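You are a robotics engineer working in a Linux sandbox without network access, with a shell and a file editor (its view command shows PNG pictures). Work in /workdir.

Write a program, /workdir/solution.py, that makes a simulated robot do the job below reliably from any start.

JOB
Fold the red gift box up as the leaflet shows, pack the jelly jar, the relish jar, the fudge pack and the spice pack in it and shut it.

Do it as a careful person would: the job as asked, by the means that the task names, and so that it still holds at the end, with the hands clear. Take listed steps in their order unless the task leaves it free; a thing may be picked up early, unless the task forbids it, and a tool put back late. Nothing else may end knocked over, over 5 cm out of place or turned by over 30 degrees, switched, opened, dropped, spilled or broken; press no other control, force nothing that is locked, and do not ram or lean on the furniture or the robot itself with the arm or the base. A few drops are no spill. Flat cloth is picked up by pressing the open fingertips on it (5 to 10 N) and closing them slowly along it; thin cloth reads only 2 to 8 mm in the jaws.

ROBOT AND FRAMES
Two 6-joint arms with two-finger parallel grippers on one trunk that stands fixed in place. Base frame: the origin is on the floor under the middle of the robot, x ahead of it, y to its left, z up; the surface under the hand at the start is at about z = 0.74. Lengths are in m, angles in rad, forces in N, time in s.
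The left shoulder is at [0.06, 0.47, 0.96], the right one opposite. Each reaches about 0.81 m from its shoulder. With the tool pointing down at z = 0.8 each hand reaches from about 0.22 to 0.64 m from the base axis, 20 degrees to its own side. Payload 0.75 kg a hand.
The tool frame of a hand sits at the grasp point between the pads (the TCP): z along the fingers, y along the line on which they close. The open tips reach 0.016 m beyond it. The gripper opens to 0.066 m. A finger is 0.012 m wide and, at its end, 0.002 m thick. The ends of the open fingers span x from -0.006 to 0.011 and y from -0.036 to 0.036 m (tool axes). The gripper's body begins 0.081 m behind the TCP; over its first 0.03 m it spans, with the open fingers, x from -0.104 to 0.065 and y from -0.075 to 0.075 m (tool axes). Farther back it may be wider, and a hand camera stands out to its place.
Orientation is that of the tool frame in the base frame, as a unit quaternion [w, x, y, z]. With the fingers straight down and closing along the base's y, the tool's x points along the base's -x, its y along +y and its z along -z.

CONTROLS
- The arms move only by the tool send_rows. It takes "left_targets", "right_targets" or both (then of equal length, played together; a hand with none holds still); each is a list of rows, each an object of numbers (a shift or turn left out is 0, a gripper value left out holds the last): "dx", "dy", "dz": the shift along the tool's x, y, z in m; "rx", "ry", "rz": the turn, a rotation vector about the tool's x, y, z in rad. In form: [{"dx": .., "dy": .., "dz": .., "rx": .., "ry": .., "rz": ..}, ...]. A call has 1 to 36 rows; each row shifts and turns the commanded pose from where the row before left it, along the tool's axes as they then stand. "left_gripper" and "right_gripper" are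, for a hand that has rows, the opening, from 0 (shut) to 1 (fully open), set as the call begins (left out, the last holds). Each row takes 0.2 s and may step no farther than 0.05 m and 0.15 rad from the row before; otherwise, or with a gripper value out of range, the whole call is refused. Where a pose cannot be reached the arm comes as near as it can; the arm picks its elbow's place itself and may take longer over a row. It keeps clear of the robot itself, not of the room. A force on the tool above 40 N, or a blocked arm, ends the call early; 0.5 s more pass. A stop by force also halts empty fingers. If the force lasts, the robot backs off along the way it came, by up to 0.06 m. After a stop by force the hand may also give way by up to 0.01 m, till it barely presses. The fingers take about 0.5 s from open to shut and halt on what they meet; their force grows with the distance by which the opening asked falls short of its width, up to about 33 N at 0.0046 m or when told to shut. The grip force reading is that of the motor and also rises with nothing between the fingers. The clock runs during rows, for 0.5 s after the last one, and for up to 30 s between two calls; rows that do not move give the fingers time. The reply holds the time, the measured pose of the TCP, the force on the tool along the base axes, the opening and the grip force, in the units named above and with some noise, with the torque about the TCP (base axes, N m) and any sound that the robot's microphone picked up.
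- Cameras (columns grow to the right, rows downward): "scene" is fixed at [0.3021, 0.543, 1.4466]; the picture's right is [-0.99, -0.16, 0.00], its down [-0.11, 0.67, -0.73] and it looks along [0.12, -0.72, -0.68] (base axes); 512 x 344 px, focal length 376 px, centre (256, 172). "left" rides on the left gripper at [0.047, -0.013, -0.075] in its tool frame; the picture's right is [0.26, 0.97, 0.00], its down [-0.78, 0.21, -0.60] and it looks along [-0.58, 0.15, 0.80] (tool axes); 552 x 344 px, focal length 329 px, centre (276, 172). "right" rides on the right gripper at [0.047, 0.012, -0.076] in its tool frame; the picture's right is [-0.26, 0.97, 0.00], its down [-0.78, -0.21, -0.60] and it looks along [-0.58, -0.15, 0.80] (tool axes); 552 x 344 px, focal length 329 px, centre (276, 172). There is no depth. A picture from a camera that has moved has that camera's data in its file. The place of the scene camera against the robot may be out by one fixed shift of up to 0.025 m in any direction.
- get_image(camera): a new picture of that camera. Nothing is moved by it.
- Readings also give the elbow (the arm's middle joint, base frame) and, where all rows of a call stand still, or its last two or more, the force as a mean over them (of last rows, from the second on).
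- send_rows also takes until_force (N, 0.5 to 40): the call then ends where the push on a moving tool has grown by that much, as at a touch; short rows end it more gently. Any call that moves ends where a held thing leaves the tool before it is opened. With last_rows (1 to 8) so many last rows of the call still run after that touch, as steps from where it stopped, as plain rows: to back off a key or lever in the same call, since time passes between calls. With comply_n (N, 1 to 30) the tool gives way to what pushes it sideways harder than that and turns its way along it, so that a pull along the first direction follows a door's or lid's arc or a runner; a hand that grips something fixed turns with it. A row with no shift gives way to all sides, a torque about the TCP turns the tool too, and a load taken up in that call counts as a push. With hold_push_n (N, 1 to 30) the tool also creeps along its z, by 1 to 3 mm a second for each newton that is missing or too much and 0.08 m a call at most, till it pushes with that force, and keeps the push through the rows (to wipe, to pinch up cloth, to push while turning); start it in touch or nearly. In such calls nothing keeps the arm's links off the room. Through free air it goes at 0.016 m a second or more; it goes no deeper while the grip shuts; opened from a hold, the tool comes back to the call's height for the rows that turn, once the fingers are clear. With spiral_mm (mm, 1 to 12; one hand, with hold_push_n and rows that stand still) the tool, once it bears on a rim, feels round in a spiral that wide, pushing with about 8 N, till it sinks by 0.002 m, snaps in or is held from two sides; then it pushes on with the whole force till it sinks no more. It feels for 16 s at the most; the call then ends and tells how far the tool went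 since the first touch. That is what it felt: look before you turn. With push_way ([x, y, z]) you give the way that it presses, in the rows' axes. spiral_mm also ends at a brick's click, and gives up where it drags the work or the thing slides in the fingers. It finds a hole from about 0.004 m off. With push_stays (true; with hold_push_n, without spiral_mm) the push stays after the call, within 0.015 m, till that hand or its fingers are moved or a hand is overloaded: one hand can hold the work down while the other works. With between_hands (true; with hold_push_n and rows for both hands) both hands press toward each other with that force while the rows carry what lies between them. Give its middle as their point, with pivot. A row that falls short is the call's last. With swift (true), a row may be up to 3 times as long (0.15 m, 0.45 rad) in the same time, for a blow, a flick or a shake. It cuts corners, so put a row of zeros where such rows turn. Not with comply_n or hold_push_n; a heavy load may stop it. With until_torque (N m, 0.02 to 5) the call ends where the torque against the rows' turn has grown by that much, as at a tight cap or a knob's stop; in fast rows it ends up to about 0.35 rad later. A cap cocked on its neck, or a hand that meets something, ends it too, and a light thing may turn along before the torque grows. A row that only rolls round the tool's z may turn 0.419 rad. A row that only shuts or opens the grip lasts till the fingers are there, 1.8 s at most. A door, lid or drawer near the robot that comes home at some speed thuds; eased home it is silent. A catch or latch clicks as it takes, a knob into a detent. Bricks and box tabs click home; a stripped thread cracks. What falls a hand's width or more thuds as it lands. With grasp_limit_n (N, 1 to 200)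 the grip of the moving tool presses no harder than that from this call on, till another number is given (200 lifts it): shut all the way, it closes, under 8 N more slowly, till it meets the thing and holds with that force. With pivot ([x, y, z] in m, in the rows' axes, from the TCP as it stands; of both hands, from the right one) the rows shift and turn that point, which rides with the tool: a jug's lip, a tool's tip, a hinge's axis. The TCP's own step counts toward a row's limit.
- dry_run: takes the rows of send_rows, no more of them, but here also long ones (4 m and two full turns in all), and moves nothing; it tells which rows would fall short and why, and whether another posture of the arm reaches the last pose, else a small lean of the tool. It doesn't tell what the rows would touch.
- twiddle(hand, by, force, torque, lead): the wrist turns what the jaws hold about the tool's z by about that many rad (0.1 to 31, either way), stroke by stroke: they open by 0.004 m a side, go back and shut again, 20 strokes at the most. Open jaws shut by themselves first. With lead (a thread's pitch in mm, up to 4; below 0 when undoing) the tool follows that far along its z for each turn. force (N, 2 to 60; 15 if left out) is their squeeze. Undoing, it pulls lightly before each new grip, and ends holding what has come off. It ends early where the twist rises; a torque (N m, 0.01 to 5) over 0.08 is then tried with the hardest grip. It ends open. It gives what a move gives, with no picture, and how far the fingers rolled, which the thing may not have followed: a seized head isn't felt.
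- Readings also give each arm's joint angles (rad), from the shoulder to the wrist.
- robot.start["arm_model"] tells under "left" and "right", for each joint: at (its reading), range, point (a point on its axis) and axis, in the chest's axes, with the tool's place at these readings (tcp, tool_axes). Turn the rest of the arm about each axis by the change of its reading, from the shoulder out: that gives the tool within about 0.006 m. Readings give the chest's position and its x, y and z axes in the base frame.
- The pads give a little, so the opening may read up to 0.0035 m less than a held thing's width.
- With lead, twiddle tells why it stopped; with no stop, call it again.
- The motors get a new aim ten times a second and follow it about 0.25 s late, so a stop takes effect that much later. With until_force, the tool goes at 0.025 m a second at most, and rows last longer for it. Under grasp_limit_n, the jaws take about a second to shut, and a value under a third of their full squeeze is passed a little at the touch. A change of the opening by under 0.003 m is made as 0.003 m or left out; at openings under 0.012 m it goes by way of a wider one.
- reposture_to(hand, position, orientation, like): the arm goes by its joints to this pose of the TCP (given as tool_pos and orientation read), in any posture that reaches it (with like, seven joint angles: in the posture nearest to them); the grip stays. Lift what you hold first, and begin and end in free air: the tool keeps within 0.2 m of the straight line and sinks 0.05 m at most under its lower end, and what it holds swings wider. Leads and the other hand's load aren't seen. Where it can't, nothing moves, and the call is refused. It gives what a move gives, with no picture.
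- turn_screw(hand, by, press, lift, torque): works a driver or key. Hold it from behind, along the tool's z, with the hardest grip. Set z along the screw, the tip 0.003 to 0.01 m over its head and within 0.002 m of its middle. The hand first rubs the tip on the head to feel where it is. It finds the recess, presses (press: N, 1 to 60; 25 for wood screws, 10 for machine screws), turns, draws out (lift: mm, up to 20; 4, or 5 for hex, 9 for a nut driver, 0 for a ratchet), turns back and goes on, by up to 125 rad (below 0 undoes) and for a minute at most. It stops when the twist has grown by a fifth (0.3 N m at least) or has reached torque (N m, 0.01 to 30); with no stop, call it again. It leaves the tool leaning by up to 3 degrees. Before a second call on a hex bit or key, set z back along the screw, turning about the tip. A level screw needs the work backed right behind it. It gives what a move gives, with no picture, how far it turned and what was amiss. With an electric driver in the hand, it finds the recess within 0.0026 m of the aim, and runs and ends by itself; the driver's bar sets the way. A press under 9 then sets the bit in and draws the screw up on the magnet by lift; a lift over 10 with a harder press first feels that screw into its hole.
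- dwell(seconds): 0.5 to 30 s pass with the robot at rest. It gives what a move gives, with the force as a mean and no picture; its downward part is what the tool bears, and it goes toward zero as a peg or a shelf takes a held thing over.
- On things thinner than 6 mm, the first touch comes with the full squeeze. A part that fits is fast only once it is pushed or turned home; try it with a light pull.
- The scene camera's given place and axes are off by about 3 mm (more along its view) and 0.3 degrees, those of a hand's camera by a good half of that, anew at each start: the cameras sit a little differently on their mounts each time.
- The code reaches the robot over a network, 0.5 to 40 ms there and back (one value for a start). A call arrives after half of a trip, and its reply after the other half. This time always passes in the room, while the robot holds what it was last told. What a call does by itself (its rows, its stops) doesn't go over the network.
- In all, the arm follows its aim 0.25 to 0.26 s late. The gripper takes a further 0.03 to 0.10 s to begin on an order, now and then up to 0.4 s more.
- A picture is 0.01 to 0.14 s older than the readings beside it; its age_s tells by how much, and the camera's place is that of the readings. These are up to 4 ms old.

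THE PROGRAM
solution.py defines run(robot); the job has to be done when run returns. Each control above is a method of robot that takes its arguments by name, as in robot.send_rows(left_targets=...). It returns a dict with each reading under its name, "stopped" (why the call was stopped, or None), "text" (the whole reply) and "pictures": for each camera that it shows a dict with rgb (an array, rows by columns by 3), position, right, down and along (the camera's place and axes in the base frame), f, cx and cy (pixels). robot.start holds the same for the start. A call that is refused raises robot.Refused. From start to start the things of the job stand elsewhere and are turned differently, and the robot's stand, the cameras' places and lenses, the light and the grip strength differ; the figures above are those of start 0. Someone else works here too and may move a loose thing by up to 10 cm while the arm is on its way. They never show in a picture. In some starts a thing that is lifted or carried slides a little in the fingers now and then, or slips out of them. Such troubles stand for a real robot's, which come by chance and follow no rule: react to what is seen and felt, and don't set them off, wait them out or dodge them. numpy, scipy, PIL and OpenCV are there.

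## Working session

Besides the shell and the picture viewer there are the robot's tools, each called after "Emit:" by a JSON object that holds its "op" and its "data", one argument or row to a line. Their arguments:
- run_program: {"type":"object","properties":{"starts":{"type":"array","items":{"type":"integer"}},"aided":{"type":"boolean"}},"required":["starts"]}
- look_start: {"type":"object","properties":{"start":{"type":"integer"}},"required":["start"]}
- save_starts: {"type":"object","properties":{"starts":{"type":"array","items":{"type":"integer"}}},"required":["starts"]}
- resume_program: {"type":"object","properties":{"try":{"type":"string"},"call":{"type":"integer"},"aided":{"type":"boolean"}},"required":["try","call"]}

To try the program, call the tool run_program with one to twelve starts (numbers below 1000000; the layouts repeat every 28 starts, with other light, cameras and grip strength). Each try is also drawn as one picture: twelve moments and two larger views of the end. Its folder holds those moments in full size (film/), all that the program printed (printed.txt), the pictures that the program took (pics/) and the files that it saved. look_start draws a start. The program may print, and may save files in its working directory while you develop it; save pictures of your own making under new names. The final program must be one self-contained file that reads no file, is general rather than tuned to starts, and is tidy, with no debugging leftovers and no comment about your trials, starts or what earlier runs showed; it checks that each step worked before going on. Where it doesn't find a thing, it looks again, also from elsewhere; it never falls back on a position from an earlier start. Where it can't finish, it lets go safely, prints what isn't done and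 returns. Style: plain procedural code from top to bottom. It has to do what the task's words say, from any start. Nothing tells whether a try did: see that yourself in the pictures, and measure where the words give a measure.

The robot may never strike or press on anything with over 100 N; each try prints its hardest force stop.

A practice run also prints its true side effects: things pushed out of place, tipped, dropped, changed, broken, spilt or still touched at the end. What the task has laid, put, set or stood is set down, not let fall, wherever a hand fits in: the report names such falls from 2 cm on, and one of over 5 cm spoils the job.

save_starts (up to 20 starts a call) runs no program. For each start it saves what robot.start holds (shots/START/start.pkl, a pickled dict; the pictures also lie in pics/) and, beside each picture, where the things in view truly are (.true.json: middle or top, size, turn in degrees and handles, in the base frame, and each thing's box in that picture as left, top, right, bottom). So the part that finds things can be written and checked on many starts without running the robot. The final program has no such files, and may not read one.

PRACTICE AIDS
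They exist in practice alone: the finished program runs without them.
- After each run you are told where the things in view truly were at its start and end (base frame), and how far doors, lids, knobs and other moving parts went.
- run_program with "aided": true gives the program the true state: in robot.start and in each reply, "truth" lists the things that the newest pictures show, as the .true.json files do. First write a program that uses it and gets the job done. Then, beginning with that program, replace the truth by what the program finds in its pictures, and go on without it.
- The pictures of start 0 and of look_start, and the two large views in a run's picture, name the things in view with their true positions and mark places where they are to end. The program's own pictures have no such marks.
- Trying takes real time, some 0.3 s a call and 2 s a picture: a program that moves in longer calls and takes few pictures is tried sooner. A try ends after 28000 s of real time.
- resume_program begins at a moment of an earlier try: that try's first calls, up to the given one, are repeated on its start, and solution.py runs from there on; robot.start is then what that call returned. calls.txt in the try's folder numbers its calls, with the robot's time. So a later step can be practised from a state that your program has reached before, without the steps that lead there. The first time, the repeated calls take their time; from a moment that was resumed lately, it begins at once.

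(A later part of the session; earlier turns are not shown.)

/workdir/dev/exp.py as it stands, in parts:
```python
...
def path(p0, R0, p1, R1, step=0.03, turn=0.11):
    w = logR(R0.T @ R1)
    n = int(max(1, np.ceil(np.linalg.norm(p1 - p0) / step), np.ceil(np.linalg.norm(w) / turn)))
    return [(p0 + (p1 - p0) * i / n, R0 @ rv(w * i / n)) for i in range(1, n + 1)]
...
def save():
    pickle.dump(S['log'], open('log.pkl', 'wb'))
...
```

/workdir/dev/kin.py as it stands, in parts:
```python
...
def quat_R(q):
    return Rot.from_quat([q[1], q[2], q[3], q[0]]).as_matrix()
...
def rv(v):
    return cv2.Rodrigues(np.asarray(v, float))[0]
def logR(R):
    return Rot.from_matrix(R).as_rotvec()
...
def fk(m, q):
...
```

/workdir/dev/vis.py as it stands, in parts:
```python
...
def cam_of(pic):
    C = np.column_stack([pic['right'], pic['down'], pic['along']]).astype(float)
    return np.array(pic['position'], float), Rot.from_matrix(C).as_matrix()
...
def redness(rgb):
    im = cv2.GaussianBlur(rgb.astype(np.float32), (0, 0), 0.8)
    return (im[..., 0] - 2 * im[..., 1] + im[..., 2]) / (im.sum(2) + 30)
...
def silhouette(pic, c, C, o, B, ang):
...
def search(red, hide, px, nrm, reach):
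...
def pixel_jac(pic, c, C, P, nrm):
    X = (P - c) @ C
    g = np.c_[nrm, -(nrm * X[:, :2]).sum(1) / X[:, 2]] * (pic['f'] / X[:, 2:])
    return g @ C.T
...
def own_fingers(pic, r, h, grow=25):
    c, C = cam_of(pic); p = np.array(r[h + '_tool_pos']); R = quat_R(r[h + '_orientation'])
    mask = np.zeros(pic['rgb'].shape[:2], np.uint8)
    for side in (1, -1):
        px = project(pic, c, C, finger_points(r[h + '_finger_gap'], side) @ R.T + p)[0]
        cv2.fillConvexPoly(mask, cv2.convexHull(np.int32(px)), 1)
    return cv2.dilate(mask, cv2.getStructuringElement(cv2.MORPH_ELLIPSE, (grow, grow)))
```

```bash
cd /workdir; cat dev/model.py; cat dev/vis.py; cat dev/cal1.py; cat dev/cal2.py; cat dev/e6.py; cat dev/mk.sh; cat dev/mont.py
```

```text
CARD = 0.003
def mirrored(pts, su, sv):
    return [(su * u, sv * v) for u, v in pts]
def both(half):
    return half + mirrored(half, 1, -1)[::-1]
# name: (parent, a point of the hinge, the way the flat panel extends from it, outline), in mm on the flat blank
PANELS = {
    'floor': (None, (0, 0), (1, 0), both([(-64, 98.3), (64, 98.3)])),
    'front': ('floor', (-64, 0), (-1, 0), both([(-120, 3), (-123, 8), (-129, 10), (-129, 95), (-64, 95)])),
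    'back': ('floor', (64, 0), (1, 0), both([(64, 95), (129, 95)])),
    'lid': ('back', (129, 0), (1, 0), both([(129, 87), (253.6, 87)])),
    'tuck': ('lid', (253.6, 0), (1, 0), both([(253.6, 82.5), (298, 82.5), (306, 80), (312, 74), (314.5, 65)])),
}
for side, sv in (('left', 1), ('right', -1)):
    ear = [(67, 95), (67, 151), (71, 154.5), (110, 154.5), (125, 129), (127.5, 95)]
    PANELS[side + ' front ear'] = ('front', (-97, sv * 95), (0, sv), mirrored(ear, -1, sv))
    PANELS[side + ' back ear'] = ('back', (97, sv * 95), (0, sv), mirrored(ear, 1, sv))
    PANELS[side + ' outer'] = ('floor', (0, sv * 98.3), (0, sv), mirrored([(-65, 98.3), (-65, 163.2), (65, 163.2), (65, 98.3)], 1, sv))
    PANELS[side + ' top'] = (side + ' outer', (0, sv * 163.2), (0, sv), mirrored([(-61, 163.2), (-61, 170), (61, 170), (61, 163.2)], 1, sv))
    PANELS[side + ' inner'] = (side + ' top', (0, sv * 170), (0, sv), mirrored([(-61, 170), (-58.5, 233.5), (58.5, 233.5), (61, 170)], 1, sv))
    PANELS[side + ' wing'] = ('lid', (190, sv * 87), (0, sv), mirrored([(132, 87), (135, 100), (143, 113), (155, 125), (185, 142), (227.5, 142), (246.5, 87)], 1, sv))
NAMES = list(PANELS)
def panel_frames(ang):
    """Each panel's placement (R, t) in the box frame, and its hinge (point, axis)."""
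    F = {}
    for n, (parent, h, d, _) in PANELS.items():
        if parent is None:
            F[n] = (np.eye(3), np.zeros(3), None, None); continue
        Rp, tp = F[parent][:2]
        h = np.array([h[0] / 1000, h[1] / 1000, CARD / 2]); a = np.array([d[1], -d[0], 0.0])
        Ri = rv(a * np.radians(ang.get(n, 0.0)))
        F[n] = (Rp @ Ri, Rp @ (h - Ri @ h) + tp, Rp @ h + tp, Rp @ a)
    return F
def outline(n):
    p = np.array(PANELS[n][3], float) / 1000
    area = np.sum(p[:, 0] * np.roll(p[:, 1], -1) - p[:, 1] * np.roll(p[:, 0], -1))
    return p if area > 0 else p[::-1]
def edge_samples(n, step=0.004):
    p = outline(n); out = []
    for a, b in zip(p, np.roll(p, -1, 0)):
        L = np.linalg.norm(b - a); k = max(1, int(L / step))
        for s in (np.arange(k) + 0.5) / k:
            for z in (0, CARD):
                out.append([*(a + (b - a) * s), z, *((b - a) / L), 0])
    return np.array(out)
EDGES = {n: edge_samples(n) for n in NAMES}
def cam_of(pic):
    C = np.column_stack([pic['right'], pic['down'], pic['along']]).astype(float)
    return np.array(pic['position'], float), Rot.from_matrix(C).as_matrix()
def project(pic, c, C, P):
    X = (P - c) @ C
    return X[..., :2] / np.maximum(X[..., 2:], 1e-3) * pic['f'] + [pic['cx'] - 0.5, pic['cy'] - 0.5], X
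def redness(rgb):
    im = cv2.GaussianBlur(rgb.astype(np.float32), (0, 0), 0.8)
    return (im[..., 0] - 2 * im[..., 1] + im[..., 2]) / (im.sum(2) + 30)
def fill(mask, pic, c, C, P, value=1):
    X = (P - c) @ C; keep = []
    for a, b in zip(X, np.roll(X, -1, 0)):
        if a[2] > 0.01: keep.append(a)
        if (a[2] > 0.01) != (b[2] > 0.01): keep.append(a + (b - a) * (0.01 - a[2]) / (b[2] - a[2]))
    if len(keep) > 2:
        X = np.array(keep); px = X[:, :2] / X[:, 2:] * pic['f'] + [pic['cx'] - 0.5, pic['cy'] - 0.5]
        cv2.fillPoly(mask, [np.round(px * 8).astype(np.int32)], value, shift=3)
def sample(im, px):
    px = px.astype(np.float32)
    return cv2.remap(im, px[..., 0].reshape(len(px), -1), px[..., 1].reshape(len(px), -1), cv2.INTER_LINEAR, borderValue=0).reshape(px.shape[:-1] + im.shape[2:])
def silhouette(pic, c, C, o, B, ang):
    F = panel_frames(ang); mask = np.zeros(pic['rgb'].shape[:2], np.uint8); P = []; T = []; K = []
    for k, n in enumerate(NAMES):
        R, t = B @ F[n][0], B @ F[n][1] + o; p = outline(n)
        for z in (0, CARD): fill(mask, pic, c, C, np.c_[p, np.full(len(p), z)] @ R.T + t)
        P.append(EDGES[n][:, :3] @ R.T + t); T.append(EDGES[n][:, 3:] @ R.T); K.append(np.full(len(EDGES[n]), k))
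    P, T, K = np.vstack(P), np.vstack(T), np.concatenate(K)
    px, X = project(pic, c, C, P); t = project(pic, c, C, P + 1e-3 * T)[0] - px
    ok = (X[:, 2] > 0.03) & (px > 3).all(1) & (px < np.array(mask.shape[::-1]) - 4).all(1)
    nrm = np.c_[t[:, 1], -t[:, 0]] / (np.linalg.norm(t, axis=1)[:, None] + 1e-9)
    m = cv2.morphologyEx(mask, cv2.MORPH_CLOSE, np.ones((3, 3))).astype(np.float32)
    a, b = sample(m, px + 1.5 * nrm), sample(m, px - 1.5 * nrm)
    nrm[a > b] *= -1
    ok &= (np.abs(a - b) > 0.6) & (sample(m, px + 4 * nrm) < 0.3)
    return P[ok], px[ok], nrm[ok], K[ok], mask
def search(red, hide, px, nrm, reach):
    s = np.arange(-reach - 3, reach + 3.1, 1.0)
    q = px[:, None] + s[None, :, None] * nrm[:, None]
    prof = sample(red, q); bad = sample(hide, q) > 0.1
    bad |= (q < 0).any(2) | (q > np.array(red.shape[::-1]) - 1).any(2)
    g = (prof[:, :-4] + prof[:, 1:-3] - prof[:, 3:-1] - prof[:, 4:]) / 2
    g[bad[:, :-4] | bad[:, 4:]] = 0; s = s[2:-2]
    i = np.argmax((g * (1 - 0.5 * (s / reach) ** 2))[:, 1:-1], 1) + 1; k = np.arange(len(px))
    a, b, c = g[k, i - 1], g[k, i], g[k, i + 1]
    d = s[i] + np.clip(0.5 * (a - c) / np.minimum(a - 2 * b + c, -1e-6), -1, 1)
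    return d, (b > 0.08) & (a > 0) & (c > 0), ~bad[:, len(s) // 2 + 2]
def pixel_jac(pic, c, C, P, nrm):
    X = (P - c) @ C
    g = np.c_[nrm, -(nrm * X[:, :2]).sum(1) / X[:, 2]] * (pic['f'] / X[:, 2:])
    return g @ C.T
FINGER = np.array([[-1, 0, 16], [8.6, 0, 16], [-1, 1, 16], [8.6, 1, 16], [-17, 18, -24], [18, 18, -24], [-27, 6, -50], [23, 6, -44], [-27, 26, -50], [23, 25, -44],
                   [-30, 7, -60], [28, 7, -56], [-30, 27, -60], [28, 27, -56]]) / 1000
def finger_points(gap, side):
    return (FINGER + [0, gap / 2, 0]) * [1, side, 1]
def own_fingers(pic, r, h, grow=25):
    c, C = cam_of(pic); p = np.array(r[h + '_tool_pos']); R = quat_R(r[h + '_orientation'])
    mask = np.zeros(pic['rgb'].shape[:2], np.uint8)
    for side in (1, -1):
        px = project(pic, c, C, finger_points(r[h + '_finger_gap'], side) @ R.T + p)[0]
        cv2.fillConvexPoly(mask, cv2.convexHull(np.int32(px)), 1)
    return cv2.dilate(mask, cv2.getStructuringElement(cv2.MORPH_ELLIPSE, (grow, grow)))
import sys; sys.path.insert(0,'/workdir/dev')
for f in ('kin','model','vis'): exec(open(f'/workdir/dev/{f}.py').read())
from rect import truth
import pickle
from PIL import Image
def fitcam(l,o,B):
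    pic=l['pic']; h=l['cam']; c0,C0=cam_of(pic); red=redness(pic['rgb'])
    hide=own_fingers(pic,l['r'],h)
    dark=cv2.dilate((pic['rgb'][...,0]<45).astype(np.uint8),np.ones((1,1))); dark=cv2.dilate(cv2.morphologyEx(dark,cv2.MORPH_OPEN,np.ones((7,7))),np.ones((7,7)))
    hide=(hide|dark).astype(np.float32)
    x=np.zeros(6); W0=np.diag([1/.012]*3+[1/.06]*3)**2
    for it,reach in enumerate([45,45,30,20,12,8,5,4,3,3]):
        c=c0+x[:3]; C=rv(x[3:])@C0
        P,px,n,K,mask=silhouette(pic,c,C,o,B,{})
        d,ok,vis=search(red,hide,px,n,reach)
        g=pixel_jac(pic,c,C,P,n); J=np.c_[-g,-np.cross(P-c,g)][ok]; d=d[ok]
        dx=np.zeros(6)
        for k in range(6):
            e=d-J@dx; sc=max(reach/6,0.7)*(2 if k<2 else 1); w=1/(1+(e/sc)**2)**2/max(reach/5,1)**2/4
            H=J.T@(w[:,None]*J); dx=np.linalg.solve(H+W0,J.T@(w*d)-W0@x)
        x+=dx
    return c0+x[:3],rv(x[3:])@C0,H,np.sum(np.abs(e)<1.5),vis.sum(),np.median(np.abs(e)) if len(e) else 9,px[ok]+d[:,None]*n[ok]
if __name__=='__main__':
    res=[]; ims=[]
    for st in (0,26,8):
        b=truth(st)['red gift box']; B=rv([0,0,np.radians(b['yaw']+90)]); o=np.array([*b['centre'][:2],0.74])
        for l in pickle.load(open(f'/workdir/runs/012_start{st}/log.pkl','rb')):
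            if 'pic' not in l or l['cam']=='scene': continue
            c,C,H,ni,nv,med,pts=fitcam(l,o,B); l.update(c=c,C=C,H=H,ni=ni,nv=nv,med=med,st=st,o=o,B=B); res.append(l)
    pickle.dump(res,open('/workdir/v/cal.pkl','wb'))
    print([(int(l['ni']),round(float(l['ni']/max(l['nv'],1)),2)) for l in res][:44])
    resn=0.0004
    U,V=np.meshgrid(np.arange(0.32,-0.14,-resn),np.arange(0.245,-0.245,-resn),indexing='ij')
    acc=np.zeros(U.shape+(3,)); ws=np.zeros(U.shape)
    for l in res:
        if l['ni']<100 or l['ni']/l['nv']<0.7: continue
        P=np.stack([U,V,U*0+0.003],-1)@l['B'].T+l['o']; px,X=project(l['pic'],l['c'],l['C'],P)
        ok=1-own_fingers(l['pic'],l['r'],l['cam']).astype(np.float32)
        w=sample(ok,px)*(X[...,2]>0.03)*((l['c'][2]-0.74)/np.linalg.norm(X,axis=-1))**4/np.maximum(X[...,2],0.1)**4
        acc+=w[...,None]*sample(l['pic']['rgb'].astype(np.float32),px); ws+=w
    im=(acc/(ws[...,None]+1e-6)).astype(np.uint8)
    for n in NAMES:
        p=outline(n); q=np.c_[(0.245-p[:,1])/resn,(0.32-p[:,0])/resn]
        for a in q: cv2.circle(im,tuple(np.int32(np.round(a))),1,(0,255,0),-1)
    Image.fromarray(im).save('/workdir/v/a.png')
import sys; sys.path.insert(0,'/workdir/dev')
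for f in ('kin','model','vis'): exec(open(f'/workdir/dev/{f}.py').read())
import pickle
res=pickle.load(open('/workdir/v/cal.pkl','rb'))
m=pickle.load(open('/workdir/shots/0/start.pkl','rb'))['arm_model']
idx=[0,1,3,4,5,6]
np.set_printoptions(precision=1,linewidth=200)
for st in (0,26,8):
  for h in ('left','right'):
    L=[l for l in res if l['st']==st and l['cam']==h and l['ni']>100]
    rows=[]
    for l in L:
        c0,C0=cam_of(l['pic']); q=np.array(l['r'][h+'_joint angles']); t,R,pts,axs=fk(m[h],q)
        x=np.r_[l['c']-c0,logR(l['C']@C0.T)]
        J=np.hstack([np.cross(axs[idx],c0-pts[idx]),axs[idx]]).T
        dq=np.linalg.solve(J,x); p=np.array(l['r'][h+'_tool_pos'])
        dt=x[:3]+np.cross(x[3:],p-c0)
        rows.append(np.r_[dq*1000,dt*1000,np.degrees(x[3:])])
        if st==26: print(np.round(q[idx],2),dq*1000,l['s'][idx],dt*1000)
    print(st,h,len(L),np.mean(rows,0),np.std(rows,0))
def run(robot):
    init(robot); box_frame(); S['quiet'] = True
    rng = np.random.default_rng(int(S['o'][0] * 1e4))
    park = {'left': [0.33, 0.42, 1.0], 'right': [0.33, -0.42, 1.0]}
    for h in HANDS: go(h, park[h], DOWN)
    snap('scene')
    for h in HANDS:
        sg = 1 if h == 'left' else -1; n = 0
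        while n < 22:
            P = W(rng.uniform(-0.05, 0.2), sg * rng.uniform(-0.08, 0.2), rng.uniform(0.08, 0.22))
            R = rv([0, 0, rng.uniform(-1.7, 1.7)]) @ DOWN
            R = rv([-sg * rng.uniform(-0.1, 0.9), 0, 0]) @ rv([0, rng.uniform(-0.6, 0.4), 0]) @ R
            q, e = ik(S['model'][h], P, R, S['q'][h])
            look = R @ [-0.58, sg * 0.15, 0.8]; c = P + R @ [0.047, 0, -0.075]
            if look[2] > -0.4 or e > 1e-4 or q[1] > 1.1 or q[3] < 0.35 or abs(q[5]) < 0.35 or abs(q[4]) > 1.7 or abs(q[6]) > 2.8 or q[5] > 2.1: continue
            g = S['B'].T @ (c + look * (0.74 - c[2]) / look[2] - S['o'])
            if not (-0.03 < g[0] < 0.25 and abs(g[1]) < 0.15) or (P - 0.15 * R[:, 2])[0] < 0.2 or P[0] < 0.26: continue
            qq = S['q'][h]; ok = True
            for p1, R1 in path(*S['des'][h], P, R):
                q2, e = ik(S['model'][h], p1, R1, qq); ok &= e < 1e-4 and np.abs(q2 - qq).max() < 0.3 and q2[3] > 0.3; qq = q2
            if not ok: continue
            go(h, P, R); robot.dwell(seconds=0.5); S['r'] = robot.dwell(seconds=0.5); r = robot.get_image(camera=h)
            S['log'].append(dict(pic=r['pictures'][h], cam=h, r=S['r'], s=S['s'][h].copy())); n += 1
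        go(h, park[h], DOWN)
    save()
#!/bin/bash
cd /workdir/dev; cat kin.py exp.py "$@" > ../solution.py
import sys, glob, pickle, numpy as np
from PIL import Image, ImageDraw
# usage: mont.py run [cols] [scale] [from] [to]
d=sorted(glob.glob(f'/workdir/runs/{sys.argv[1]}*'))[-1]
cols=int(sys.argv[2]) if len(sys.argv)>2 else 3
sc=float(sys.argv[3]) if len(sys.argv)>3 else 1
fs=[f for f in sorted(glob.glob(d+'/pics/*.png')) if not f.split('/')[-1].startswith('000')]
if len(sys.argv)>4: fs=eval('fs['+sys.argv[4]+']') if ':' in sys.argv[4] else [fs[int(i)] for i in sys.argv[4].split(',')]
W,H=int(552*sc),int(344*sc)
out=Image.new('RGB',(W*cols,H*((len(fs)+cols-1)//cols)))
for i,f in enumerate(fs):
    im=Image.open(f).convert('RGB')
    if 'scene' not in f: im=im.rotate(180)
    im=Image.fromarray((255*(np.array(im)/255.)**0.7).astype(np.uint8))
    im=im.resize((int(im.width*sc),H),Image.LANCZOS); ImageDraw.Draw(im).text((3,3),f.split('/')[-1],fill=(255,255,0))
    out.paste(im,(W*(i%cols),H*(i//cols)))
out.save('/workdir/v/a.png'); print(d,len(fs))
```

View /workdir/start0/pics/000_scene.png

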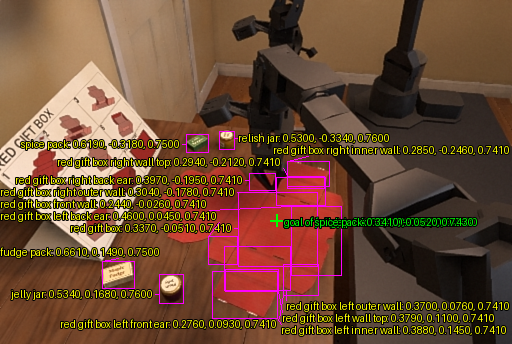

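```bash
cd /workdir; cat > dev/cal3.py <<'EOF'
import sys; sys.path.insert(0,'/workdir/dev')
for f in ('kin','model','vis'): exec(open(f'/workdir/dev/{f}.py').read())
import pickle
res=pickle.load(open('/workdir/v/cal.pkl','rb'))
m=pickle.load(open('/workdir/shots/0/start.pkl','rb'))['arm_model']
idx=[0,1,3,4,5,6]
np.set_printoptions(precision=1,linewidth=220)
def grav(pts,axs,t,R):
    # rough gravity torques
    coms=[(pts[1]+pts[3])/2,(pts[3]+pts[5])/2,t-0.12*R[:,2]+(-0.02)*R[:,0]]; ms=[0.8,0.75,0.8]; first=[1,3,6]
    tau=np.zeros(7)
    for c,mm,f in zip(coms,ms,first):
        for j in range(f+1): tau[j]+=np.cross(c-pts[j],[0,0,-9.81*mm])@axs[j]
    return tau[idx]
def design(l,h,terms):
    c0,C0=cam_of(l['pic']); q=np.array(l['r'][h+'_joint angles']); t,R,pts,axs=fk(m[h],q)
    x=np.r_[l['c']-c0,logR(l['C']@C0.T)]
    J=np.hstack([np.cross(axs[idx],c0-pts[idx]),axs[idx]]).T
    cols=[];pr=[]
    if 'off' in terms: cols.append(J); pr+=[0.05]*6
    if 'eye' in terms: cols.append(np.block([[R,np.zeros((3,3))],[np.zeros((3,3)),R]])); pr+=[0.002]*3+[0.004]*3
    if 'sag' in terms: cols.append(J*grav(pts,axs,t,R)); pr+=[0.02]*6
    if 'sgn' in terms: cols.append(J*np.tanh(grav(pts,axs,t,R)/0.05)); pr+=[0.02]*6
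    if 'dir' in terms: cols.append(J*l['s'][idx]); pr+=[0.02]*6
    if 'gain' in terms: cols.append(J*(q[idx]-[0,0.5,1,0,1.3,0])); pr+=[0.02]*6
    if 'sin' in terms: cols.append(J*np.sin(q[idx])); cols.append(J*np.cos(q[idx])); pr+=[0.02]*12
    if 'base' in terms:
        cols.append(np.block([[np.eye(3),-np.cross(np.eye(3),c0-pts[0]).T*-1],[np.zeros((3,3)),np.eye(3)]])); pr+=[0.002]*3+[0.005]*3
    return np.hstack(cols),np.array(pr),x,t-c0
for terms in (['off'],['off','eye'],['off','eye','sag'],['off','eye','sgn'],['off','eye','dir'],['off','eye','gain'],['off','eye','base'],['off','eye','sin'],['off','eye','sag','dir','base'],['off','eye','sag','sgn','dir','gain','base']):
  print(terms); allr=[]
  for st in (0,26,8):
    for h in ('left','right'):
        L=[l for l in res if l['st']==st and l['cam']==h and l['ni']>100 and l['ni']/l['nv']>0.7]
        D=[design(l,h,terms) for l in L]
        N=np.diag([1/.0007]*3+[1/.003]*3)**-2.0 if 0 else np.diag([.0005]*3+[.002]*3)**2
        Ws=[np.linalg.inv(np.linalg.inv(l['H']+np.eye(6))+N) for l in L]
        def solve(I):
            H=np.diag(1/D[0][1]**2); b=0
            for i in I: H=H+D[i][0].T@Ws[i]@D[i][0]; b=b+D[i][0].T@Ws[i]@D[i][2]
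            return np.linalg.solve(H,b)
        p=solve(range(len(L))); E=[]
        for i in range(len(L)):
            pi=solve([j for j in range(len(L)) if j!=i]); e=D[i][2]-D[i][0]@pi
            E.append(np.r_[e[:3]+np.cross(e[3:],D[i][3]),e[3:]]*1000)
        allr+=E
        if len(terms)>=2: print('  ',st,h[0],len(L),'rms',np.sqrt(np.mean(np.square(E),0)),'p',np.r_[p[:6],p[12:]]*1000)
  print('  ALL',np.sqrt(np.mean(np.square(allr),0)), np.median(np.abs(allr),0))
EOF
python3 dev/cal3.py
```

```text
['off']
  ALL [ 1.9  2.4  2.4  8.3 10.3  5.6] [1.4 1.8 1.6 5.8 5.8 2.6]
['off', 'eye']
   0 l 14 rms [1.7 1.6 1.8 8.5 8.8 4.3] p [-5.   2.9  3.2  7.   0.7 -8.4]
   0 r 15 rms [1.8 1.6 2.4 6.5 8.3 3.9] p [ 12.3   6.2  -2.3 -46.8  -0.5  17.5]
   26 l 12 rms [ 2.5  1.6  3.3  7.5 14.8  4.7] p [-13.2  -1.7  -3.2  31.9  13.9 -17.8]
   26 r 16 rms [1.4 2.4 2.4 8.4 7.7 7.2] p [ -8.8  -3.1  -2.4  48.2 -10.5 -78.7]
   8 l 11 rms [ 2.3  2.6  2.4  9.  11.1  6. ] p [-12.6  10.3 -17.8  -5.9  58.4 -22.1]
   8 r 20 rms [1.5 2.2 2.4 9.1 8.1 4.9] p [ 16.2   5.4  -4.7 -23.5 -22.1  37.6]
  ALL [1.8 2.  2.5 8.2 9.8 5.3] [1.1 1.3 1.7 5.9 5.6 2.8]
['off', 'eye', 'sag']
   0 l 14 rms [1.7 1.6 1.9 8.5 8.7 4.6] p [-5.   7.3  4.8  7.1  2.2 -8.4  0.  -0.3 -1.  -6.9 -7.3 -1.9]
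   0 r 15 rms [1.8 1.6 2.5 6.6 8.1 4. ] p [ 12.2  10.5  -2.9 -46.7  -0.   16.8   0.   -0.4  -0.3  -3.9   2.4   2.9]
   26 l 12 rms [ 2.5  1.7  3.2  7.4 14.7  4.9] p [-12.4   3.2 -18.6  31.   12.4 -17.    0.   -0.7   4.9   0.5  -1.2   0.9]
   26 r 16 rms [1.4 2.4 2.5 8.9 7.7 7.3] p [ -9.1  -0.6 -11.9  49.2  -9.4 -79.6   0.   -0.6   3.2  16.3  -5.2   4.6]
   8 l 11 rms [ 2.3  2.6  2.5  8.9 11.   6.4] p [-12.1  17.5 -30.4  -6.1  58.2 -21.6   0.   -1.    3.5  -1.7   4.4  10.7]
   8 r 20 rms [1.4 2.1 2.5 9.  8.3 4.8] p [ 16.3   8.  -11.2 -23.8 -22.7  38.5   0.   -0.5   2.1   4.2   5.8 -13.7]
  ALL [1.8 2.  2.5 8.3 9.7 5.4] [1.2 1.4 1.6 6.1 5.6 2.8]
['off', 'eye', 'sgn']
   0 l 14 rms [1.7 1.6 1.8 8.5 8.5 4.4] p [-4.9  3.   2.7  7.   1.3 -8.1  0.   0.5  0.4 -0.8 -1.2 -0.9]
   0 r 15 rms [1.8 1.6 2.5 6.1 7.6 4.3] p [ 12.6   6.   -2.2 -47.3  -1.5  17.    0.    1.   -0.4  -2.8   0.4   0.1]
   26 l 12 rms [ 2.5  1.6  3.3  7.7 15.2  4.7] p [-13.1  -1.9  -2.6  32.   13.9 -18.3   0.   -0.3  -0.4   0.7   0.4   1.1]
   26 r 16 rms [1.3 2.4 2.4 8.5 7.7 7.4] p [ -9.   -3.3  -1.8  48.8  -8.7 -79.2   0.   -0.5  -0.3   1.5  -1.6   0.9]
   8 l 11 rms [ 2.3  2.5  2.4  8.3 11.1  7.4] p [-12.4   7.6 -15.7  -5.9  59.6 -21.9   0.    1.2  -2.5   1.8   1.    2. ]
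   8 r 20 rms [1.4 2.1 2.4 9.1 8.  4.7] p [ 16.2   4.8  -3.9 -23.5 -22.   39.2   0.    0.8  -0.6   0.1  -0.4  -2.9]
  ALL [1.8 2.  2.5 8.2 9.7 5.6] [1.2 1.2 1.7 5.9 6.1 2.7]
['off', 'eye', 'dir']
   0 l 14 rms [1.7 1.7 1.7 8.8 8.8 4.7] p [-4.6  3.5  2.6  6.7  0.5 -7.9 -0.1 -0.1  0.2  0.5  0.9  0.3]
   0 r 15 rms [1.8 1.5 2.5 6.6 8.5 4.5] p [ 12.9   5.4  -1.3 -46.5  -1.2  17.2  -1.3  -0.8  -0.4   0.8  -0.7  -0.5]
   26 l 12 rms [ 2.6  1.6  2.8  7.2 14.3  5.7] p [-11.2  -1.6  -1.1  30.4  10.6 -16.4  -0.6  -2.5  -2.1   0.2  -0.2  -1.7]
   26 r 16 rms [1.4 2.6 2.4 8.3 7.7 7.8] p [ -9.1  -3.8  -1.4  48.5 -11.  -79.1   0.3  -0.4  -0.9  -0.4  -0.1   0.4]
   8 l 11 rms [ 2.2  2.7  2.4  9.4 11.6  6.3] p [-12.   12.2 -17.4  -3.9  56.3 -23.6  -1.4  -0.4  -0.    1.7   0.2  -0.3]
   8 r 20 rms [1.4 2.1 2.4 9.2 8.2 5.3] p [ 16.1   7.1  -6.  -23.1 -22.2  37.1  -0.8   0.1   0.7  -0.2   0.3  -0. ]
  ALL [1.8 2.1 2.4 8.3 9.8 5.8] [1.1 1.4 1.6 6.  5.9 3.6]
['off', 'eye', 'gain']
   0 l 14 rms [1.5 1.6 1.8 8.7 9.2 4.7] p [  6.3  10.6  -2.1   6.9  -0.5  -9.3 -11.9  -3.9  -0.9   2.    1.    0.5]
   0 r 15 rms [1.8 1.5 2.4 6.4 8.1 4.1] p [ 22.4  10.8  -2.4 -46.8  -3.7  16.8 -12.6  -5.2  -1.9   2.6   1.1   0.2]
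   26 l 12 rms [ 2.4  1.7  3.1  7.4 14.8  4.7] p [ -6.4  -0.1   4.2  31.4   7.5 -17.5  -7.4 -15.8 -11.7  -1.1  -6.8  -1.4]
   26 r 16 rms [1.4 2.5 2.4 8.4 7.6 7.9] p [-11.2  -3.8  -1.4  48.8  -9.  -79.2   2.5  -4.3  -2.2  -2.9   1.3   0.8]
   8 l 11 rms [ 2.1  2.4  2.2 10.2 11.1  6.4] p [ -5.   16.7 -19.6  -5.1  53.7 -23.6  -9.9  -5.9   0.1   2.   -0.1  -0.6]
   8 r 20 rms [1.5 2.  2.5 8.8 8.6 5.3] p [ 22.7   6.4  -3.1 -23.  -24.5  36.8  -7.5  -5.1  -2.7  -2.7  -2.5   0.3]
  ALL [1.8 2.  2.4 8.4 9.8 5.7] [1.1 1.3 1.6 6.1 5.9 3. ]
['off', 'eye', 'base']
   0 l 14 rms [1.5 1.5 1.7 7.4 7.5 3.4] p [ -2.6   5.7   3.1  11.3   2.9  -4.7   1.6  -0.6  -1.3   3.2 -10.1   0. ]
   0 r 15 rms [1.7 1.5 2.2 5.1 8.6 4.3] p [  9.7   6.2   4.7 -43.6  -0.7  13.5   0.8   3.4   0.1  -3.   -7.6   0.1]
   26 l 12 rms [ 2.4  1.6  3.1  7.2 13.8  5. ] p [-16.1  -3.5  -3.3  32.6  17.2 -19.4  -1.3  -2.2  -1.9   3.6  -3.7   0.2]
   26 r 16 rms [1.4 2.3 2.1 9.1 7.3 6.7] p [ -9.3  -6.3  -9.2  46.2  -7.1 -78.7  -1.3  -1.8  -2.8   0.8   6.6  -0.1]
   8 l 11 rms [2.  2.3 2.3 8.9 9.9 5.8] p [ -8.6   3.   -7.3  -3.2  57.7 -19.7   3.5  -1.3  -1.5   4.8  -5.1   0.1]
   8 r 20 rms [1.2 1.9 2.4 8.3 7.6 4.9] p [ 14.9   5.9  -3.7 -21.7 -20.3  36.7  -0.2   0.8  -3.6   2.   -5.7   0.1]
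  ALL [1.7 1.9 2.3 7.8 9.1 5.1] [1.  1.1 1.6 4.4 5.6 2.8]
['off', 'eye', 'sin']
   0 l 14 rms [1.5 1.8 1.9 8.3 9.1 4.8] p [ -4.3   5.2 -15.8   2.9  10.5  -9.3  -8.5   1.4  11.5   2.9 -10.3   0.9  10.4   7.    7.2   4.6  -7.6  -0.4]
   0 r 15 rms [1.9 1.5 2.5 6.3 7.7 4. ] p [  8.1  34.8 -10.  -53.7   7.1  15.8  -5.9 -14.7   5.4   4.5  -8.8   1.3  11.8 -19.2   0.8   7.9  -6.    1.5]
   26 l 12 rms [ 2.5  1.6  3.2  7.6 14.2  5.1] p [-15.4   0.   -5.5  36.7  -0.7 -17.4  -3.7 -13.6   3.5  -4.6   5.4  -2.8   8.4   7.7  13.5  -4.9  10.9   0. ]
   26 r 16 rms [1.4 2.5 2.5 8.6 7.8 7.7] p [-21.9 -27.5   4.4  52.7 -10.4 -79.6  12.    5.6  -7.4  -4.8   1.2   2.7   6.1  24.    2.9  -3.9   0.4   0.9]
   8 l 11 rms [ 1.9  2.3  2.3  9.8 11.1  6.3] p [-17.9  23.1  -6.2   8.4  47.9 -24.   -2.9 -10.4 -12.8  -2.3   5.5  -1.2  11.   -4.4  -1.4 -15.4   3.5   1.3]
   8 r 20 rms [1.5 2.  2.5 8.5 8.5 5.6] p [ 15.3   7.9   0.8 -25.4 -37.1  37.8  -4.1  -6.1  -5.   -1.7  10.4  -0.8   6.3   1.2   2.4   2.4   7.9  -1.4]
  ALL [1.8 2.  2.5 8.2 9.7 5.7] [1.1 1.4 1.5 5.5 5.6 2.9]
['off', 'eye', 'sag', 'dir', 'base']
   0 l 14 rms [1.5 1.5 1.7 7.7 7.6 3.6] p [-2.4  6.4 -0.4 12.   3.5 -4.6  0.  -0.1  0.6 -6.  -3.9 -7.8 -0.1 -0.3 -0.2  0.3 -0.2  0.3  1.7 -0.3 -1.6  4.5 -9.7  0. ]
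   0 r 15 rms [1.7 1.4 2.2 5.3 8.9 4.8] p [ 10.6   2.1   0.8 -43.6  -1.2  13.8   0.    0.1   1.7  -4.7 -13.2  -1.2  -1.   -0.4  -0.1   0.   -0.8   0.1   0.8   3.   -0.4  -4.8  -6.5   0.1]
   26 l 12 rms [ 2.5  1.6  2.7  6.9 14.3  6.4] p [-12.3  -8.9   8.3  33.1  13.6 -17.7   0.    0.7  -2.    3.9  -6.9   5.9  -0.3  -2.6  -2.1   0.1  -0.2  -1.8   0.4  -1.2  -1.9   1.6  -4.2   0.1]
   26 r 16 rms [1.5 2.5 2.4 9.1 7.6 7.3] p [ -8.4  -1.7 -14.7  46.2  -7.9 -78.1   0.   -0.5   2.3   9.9  -0.5   7.4  -0.3  -0.4  -0.7   0.4  -0.3   0.1  -0.6  -1.7  -2.4   2.8   5.2  -0.1]
   8 l 11 rms [ 2.1  2.4  2.5  9.4 10.2  7. ] p [ -8.8  14.2 -16.9  -3.   56.5 -20.8   0.   -1.    1.9   0.8   1.1   3.8  -1.    0.5   0.1  -0.   -0.2   0.2   2.5  -0.9  -0.4   4.   -5.2   0.1]
   8 r 20 rms [1.2 1.9 2.4 8.2 7.7 5.2] p [ 14.7   8.5 -15.3 -21.6 -21.   36.3   0.   -0.2   2.4  -3.6  -2.9  -6.8  -0.8   0.1   0.8  -0.2   0.2  -0.2  -0.9   0.1  -3.2   0.4  -4.    0.1]
  ALL [1.7 1.9 2.3 7.9 9.3 5.8] [1.1 1.2 1.5 5.  5.8 3.5]
['off', 'eye', 'sag', 'sgn', 'dir', 'gain', 'base']
   0 l 14 rms [1.3 1.6 1.9 7.7 7.6 3.7] p [  6.8  -7.7  -2.6  10.9   2.4  -6.3   0.    2.9  -0.2  -7.8 -12.3   0.5   0.   -1.2  -0.4  -0.3  -0.4  -1.7   0.2  -0.1  -0.1   0.6   0.3  -0.  -11.  -13.7  -0.4   0.2  -1.8   0.9   0.6   0.1  -1.    4.6  -7.   -0.1]
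   0 r 15 rms [1.7 1.5 2.3 5.2 9.5 3.9] p [ 13.5  14.3  -7.  -44.6  -1.3  10.2   0.   -1.4   2.7  -1.9  -8.2  -0.8   0.    2.3  -1.1  -1.7  -0.7  -0.   -0.5  -0.2   0.1   0.3  -1.3  -2.3  -7.2   4.8   0.2  -0.1   3.5   2.9  -0.9   3.1   0.3  -5.3  -3.2   0.1]
   26 l 12 rms [ 2.4  1.5  2.7  6.9 15.2  6.2] p [ -5.6  -4.3  -5.1  34.6  14.2 -18.1   0.    0.9  -0.3   2.8   2.2   4.    0.   -0.7  -0.8  -0.5  -2.4   3.1   0.3  -2.8  -2.6   2.   -0.6  -1.2  -8.   -2.    2.4  -4.1   2.4  -0.8  -0.9  -0.   -1.3   2.7  -2.9   0.1]
   26 r 16 rms [1.5 2.5 2.4 8.5 7.9 7.4] p [ -2.  -14.5 -15.6  46.2  -5.3 -76.9   0.    2.6   0.3  27.5   8.1  -1.7   0.   -2.3  -2.5  -2.5   0.3   1.3   0.4  -0.3  -0.7   1.4  -0.5   0.6  -6.5 -14.2   4.2   0.7   7.4  -0.7  -1.2  -2.8  -2.    2.1   5.9  -0. ]
   8 l 11 rms [1.6 2.1 2.5 8.9 8.6 6.8] p [ -2.6   9.1 -34.5  -0.8  57.  -21.4   0.    0.4   5.8  -2.1   5.4  -0.    0.    1.5  -5.5   1.6   0.8   3.3   0.3  -0.   -0.3   0.6  -0.8   1.9 -11.3  -4.5   6.8  -0.8  10.6  -3.6   0.7  -0.3   0.2   4.8  -4.8   0. ]
   8 r 20 rms [1.4 1.8 2.4 8.1 8.  5.3] p [ 21.3  14.1 -28.6 -20.3 -21.3  34.9   0.   -0.7   6.1  -9.5   3.7  -0.2   0.    2.3  -4.6  -1.4  -3.   -1.1  -0.1  -0.3   0.5  -0.1  -0.   -0.4  -8.3   3.    2.2  -4.7  -2.7   0.7  -1.7  -0.7  -2.4  -1.8  -3.9   0.2]
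  ALL [1.7 1.9 2.4 7.7 9.6 5.7] [1.  1.2 1.6 4.4 6.5 3.2]
```

```bash
cd /workdir; cat > dev/cal4.py <<'EOF'
import sys; sys.path.insert(0,'/workdir/dev')
for f in ('kin','model','vis'): exec(open(f'/workdir/dev/{f}.py').read())
import pickle
from PIL import Image
res=pickle.load(open('/workdir/v/cal.pkl','rb'))
m=pickle.load(open('/workdir/shots/0/start.pkl','rb'))['arm_model']
idx=[0,1,3,4,5,6]
np.set_printoptions(precision=1,linewidth=220)
def prep(l):
    pic=l['pic']; h=l['cam']; l['red']=redness(pic['rgb'])
    hide=own_fingers(pic,l['r'],h)
    dark=(pic['rgb'][...,0]<45).astype(np.uint8); dark=cv2.dilate(cv2.morphologyEx(dark,cv2.MORPH_OPEN,np.ones((7,7))),np.ones((7,7)))
    l['hide']=(hide|dark).astype(np.float32)
    c0,C0=cam_of(pic); q=np.array(l['r'][h+'_joint angles']); t,R,pts,axs=fk(m[h],q)
    l['q']=q; l['loc']=R.T@(c0-t),R.T@C0
    l['dev']=np.r_[(np.array(l['r'][h+'_tool_pos'])-t)*1000,1000*logR(quat_R(l['r'][h+'_orientation'])@R.T)]
def camera(l,x):
    h=l['cam']; k=3+12*(h=='right'); q=l['q'].copy(); q[idx]+=x[k:k+6]
    t,R,pts,axs=fk(m[h],q); c=t+R@(l['loc'][0]+x[k+6:k+9]); C=R@rv(x[k+9:k+12])@l['loc'][1]
    J=np.zeros((6,len(x))); J[:,k:k+6]=np.hstack([np.cross(axs[idx],c-pts[idx]),axs[idx]]).T
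    J[:3,k+6:k+9]=R; J[3:,k+9:k+12]=R
    return c,C,J
def bundle(L,o0,B0,reaches=(45,45,30,20,12,8,5,4,3,3)):
    x=np.zeros(27); W0=np.diag(1/np.array([.01,.01,.03]+([.012,.008,.012,.04,.04,.04]+[.0015]*3+[.003]*3)*2)**2)
    for reach in reaches:
        o=o0+[x[0],x[1],0]; B=rv([0,0,x[2]])@B0; Js=[];ds=[]
        for l in L:
            c,C,Jc=camera(l,x); pic=l['pic']
            P,px,n,K,mask=silhouette(pic,c,C,o,B,{})
            d,ok,vis=search(l['red'],l['hide'],px,n,reach)
            g=pixel_jac(pic,c,C,P,n); J=np.c_[-g,-np.cross(P-c,g)]@Jc
            J[:,:2]=g[:,:2]; J[:,2]=np.cross(P-o,g)[:,2]
            Js.append(J[ok]); ds.append(d[ok]); l['out']=px,n,d,ok,vis,np.linalg.norm(g,axis=1)
        J=np.vstack(Js); d=np.concatenate(ds); dx=np.zeros(len(x))
        for k in range(6):
            e=d-J@dx; sc=max(reach/6,1)*(2 if k<2 else 1); w=1/(1+(e/sc)**2)**2/max(reach/5,1)**2/16
            H=J.T@(w[:,None]*J); dx=np.linalg.solve(H+W0,J.T@(w*d)-W0@x)
        x+=dx
    return x
if __name__=='__main__':
  for st in (0,26,8):
    L=[l for l in res if l['st']==st]
    for l in L: prep(l)
    x=bundle(L,L[0]['o'],L[0]['B'],(45,45,30,20,12,8,5,4,4,8))
    print(st,x[:3]*1000,'\n',x[3:15]*1000,'\n',x[15:]*1000)
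    print('dev',np.mean([l['dev'] for l in L[:22]],0),np.std([l['dev'] for l in L[:22]],0))
    print(np.array([[np.median(np.abs(l['out'][2][l['out'][3]])) for l in L],[np.median(np.abs(l['out'][2]/l['out'][5]*1000)[l['out'][3]]) for l in L]]))
    if st==26:
        ims=[]
        for l in L[0:44:5][:9]:
            im=l['pic']['rgb'].copy(); px,n,d,ok,vis,_=l['out']
            for p,a,b in zip(px,ok,vis):
                if b: cv2.circle(im,tuple(np.int32(np.round(p))),1,(0,255,0) if a else (0,0,255),-1)
            ims.append(im)
        Image.fromarray(np.vstack([np.hstack(ims[i:i+3]) for i in (0,3,6)])).save('/workdir/v/a.png')
EOF
time python3 dev/cal4.py
```

```text
0 [-3.6 -1.4  6.9] 
 [-3.3  8.8 -1.9 11.4  5.2 -2.7 -1.5  0.1  1.3  0.5 -1.2  0.1] 
 [ 14.9   4.6   3.6 -46.2   0.3  13.2  -1.4  -1.2   0.7   1.1  -1.7   0.2]
dev [-0.  -0.  -0.1  0.3  0.   0.2] [0.3 0.2 0.4 1.1 0.9 1.3]
[[0.6 0.7 0.7 0.4 1.8 0.3 0.9 0.5 0.7 0.4 0.8 0.3 0.8 1.  0.8 0.6 0.6 1.  0.6 0.5 0.4 0.9 0.7 0.6 0.6 0.5 1.2 1.  0.9 0.5 0.5 0.8 0.5 0.5 0.4 0.7 0.7 1.  0.4 1.1 0.6 2.  0.6 0.3]
 [0.5 0.6 0.8 0.4 1.1 0.3 0.6 0.5 0.5 0.3 0.8 0.3 0.7 0.9 0.7 0.3 0.5 0.8 0.4 0.4 0.4 0.8 0.5 0.7 0.7 0.6 1.  0.7 0.6 0.5 0.6 0.3 0.4 0.3 0.4 0.4 0.5 0.5 0.4 0.7 0.6 1.4 0.5 0.3]]
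26 [ 1.6  2.4 -0.1] 
 [-18.3   0.9  -3.7  31.9  16.  -20.9   0.9  -1.8   1.1   0.7   0.5   0.4] 
 [ -7.2  -1.5  -6.9  46.9 -10.6 -78.8  -0.    0.4   0.4   0.5  -0.4  -0.5]
dev [ 0.  -0.1  0.  -0.1 -0.  -0.1] [0.3 0.2 0.3 1.1 1.3 0.8]
[[0.6 0.7 0.6 0.9 0.7 0.5 0.3 0.9 0.7 1.  0.6 0.7 0.7 1.  0.6 0.9 0.7 0.4 0.3 0.4 0.5 0.5 1.1 0.3 0.6 0.6 0.6 0.6 0.6 0.4 1.4 1.  0.9 0.7 0.4 0.9 0.6 1.  0.6 0.6 0.6 0.4 0.7 1. ]
 [0.4 0.5 0.4 0.5 0.7 0.4 0.3 0.8 0.7 0.6 0.5 0.5 0.6 0.8 0.4 0.8 0.6 0.4 0.3 0.3 0.3 0.4 0.8 0.3 0.5 0.6 0.6 0.6 0.6 0.5 1.2 0.8 0.5 0.4 0.4 0.6 0.6 0.7 0.5 0.5 0.7 0.4 0.5 0.9]]
8 [-4.2  1.4  6.6] 
 [-12.1   2.7  -2.4  -3.7  54.8 -19.   -1.1  -1.3   0.7   1.7  -0.2   0.4] 
 [ 22.9   5.2  -3.3 -23.  -21.9  38.5  -0.6   0.2   1.7  -2.1  -0.3   0.1]
dev [ 0.1 -0.1  0.1 -0.1 -0.4 -0.2] [0.2 0.2 0.4 1.2 1.  1.2]
[[0.2 0.5 0.6 1.3 0.5 0.4 2.3 0.7 0.2 0.7 0.4 0.8 0.8 0.5 0.4 0.4 1.7 0.6 0.7 1.1 0.6 0.4 0.8 0.5 0.8 0.6 0.4 0.6 0.9 0.6 0.4 0.7 0.9 0.7 0.5 0.8 0.9 0.9 0.5 0.5 0.8 0.4 1.  1.5]
 [0.2 0.3 0.5 1.  0.6 0.3 1.3 0.5 0.1 0.7 0.4 0.6 0.5 0.5 0.3 0.5 1.3 0.5 0.6 0.8 0.5 0.5 0.7 0.4 0.8 0.5 0.4 0.6 0.8 0.5 0.5 0.6 0.6 0.7 0.4 0.7 0.7 0.9 0.5 0.6 0.8 0.4 0.9 1.2]]
real	0m9.027s
user	0m11.755s
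sys	0m0.323s
```

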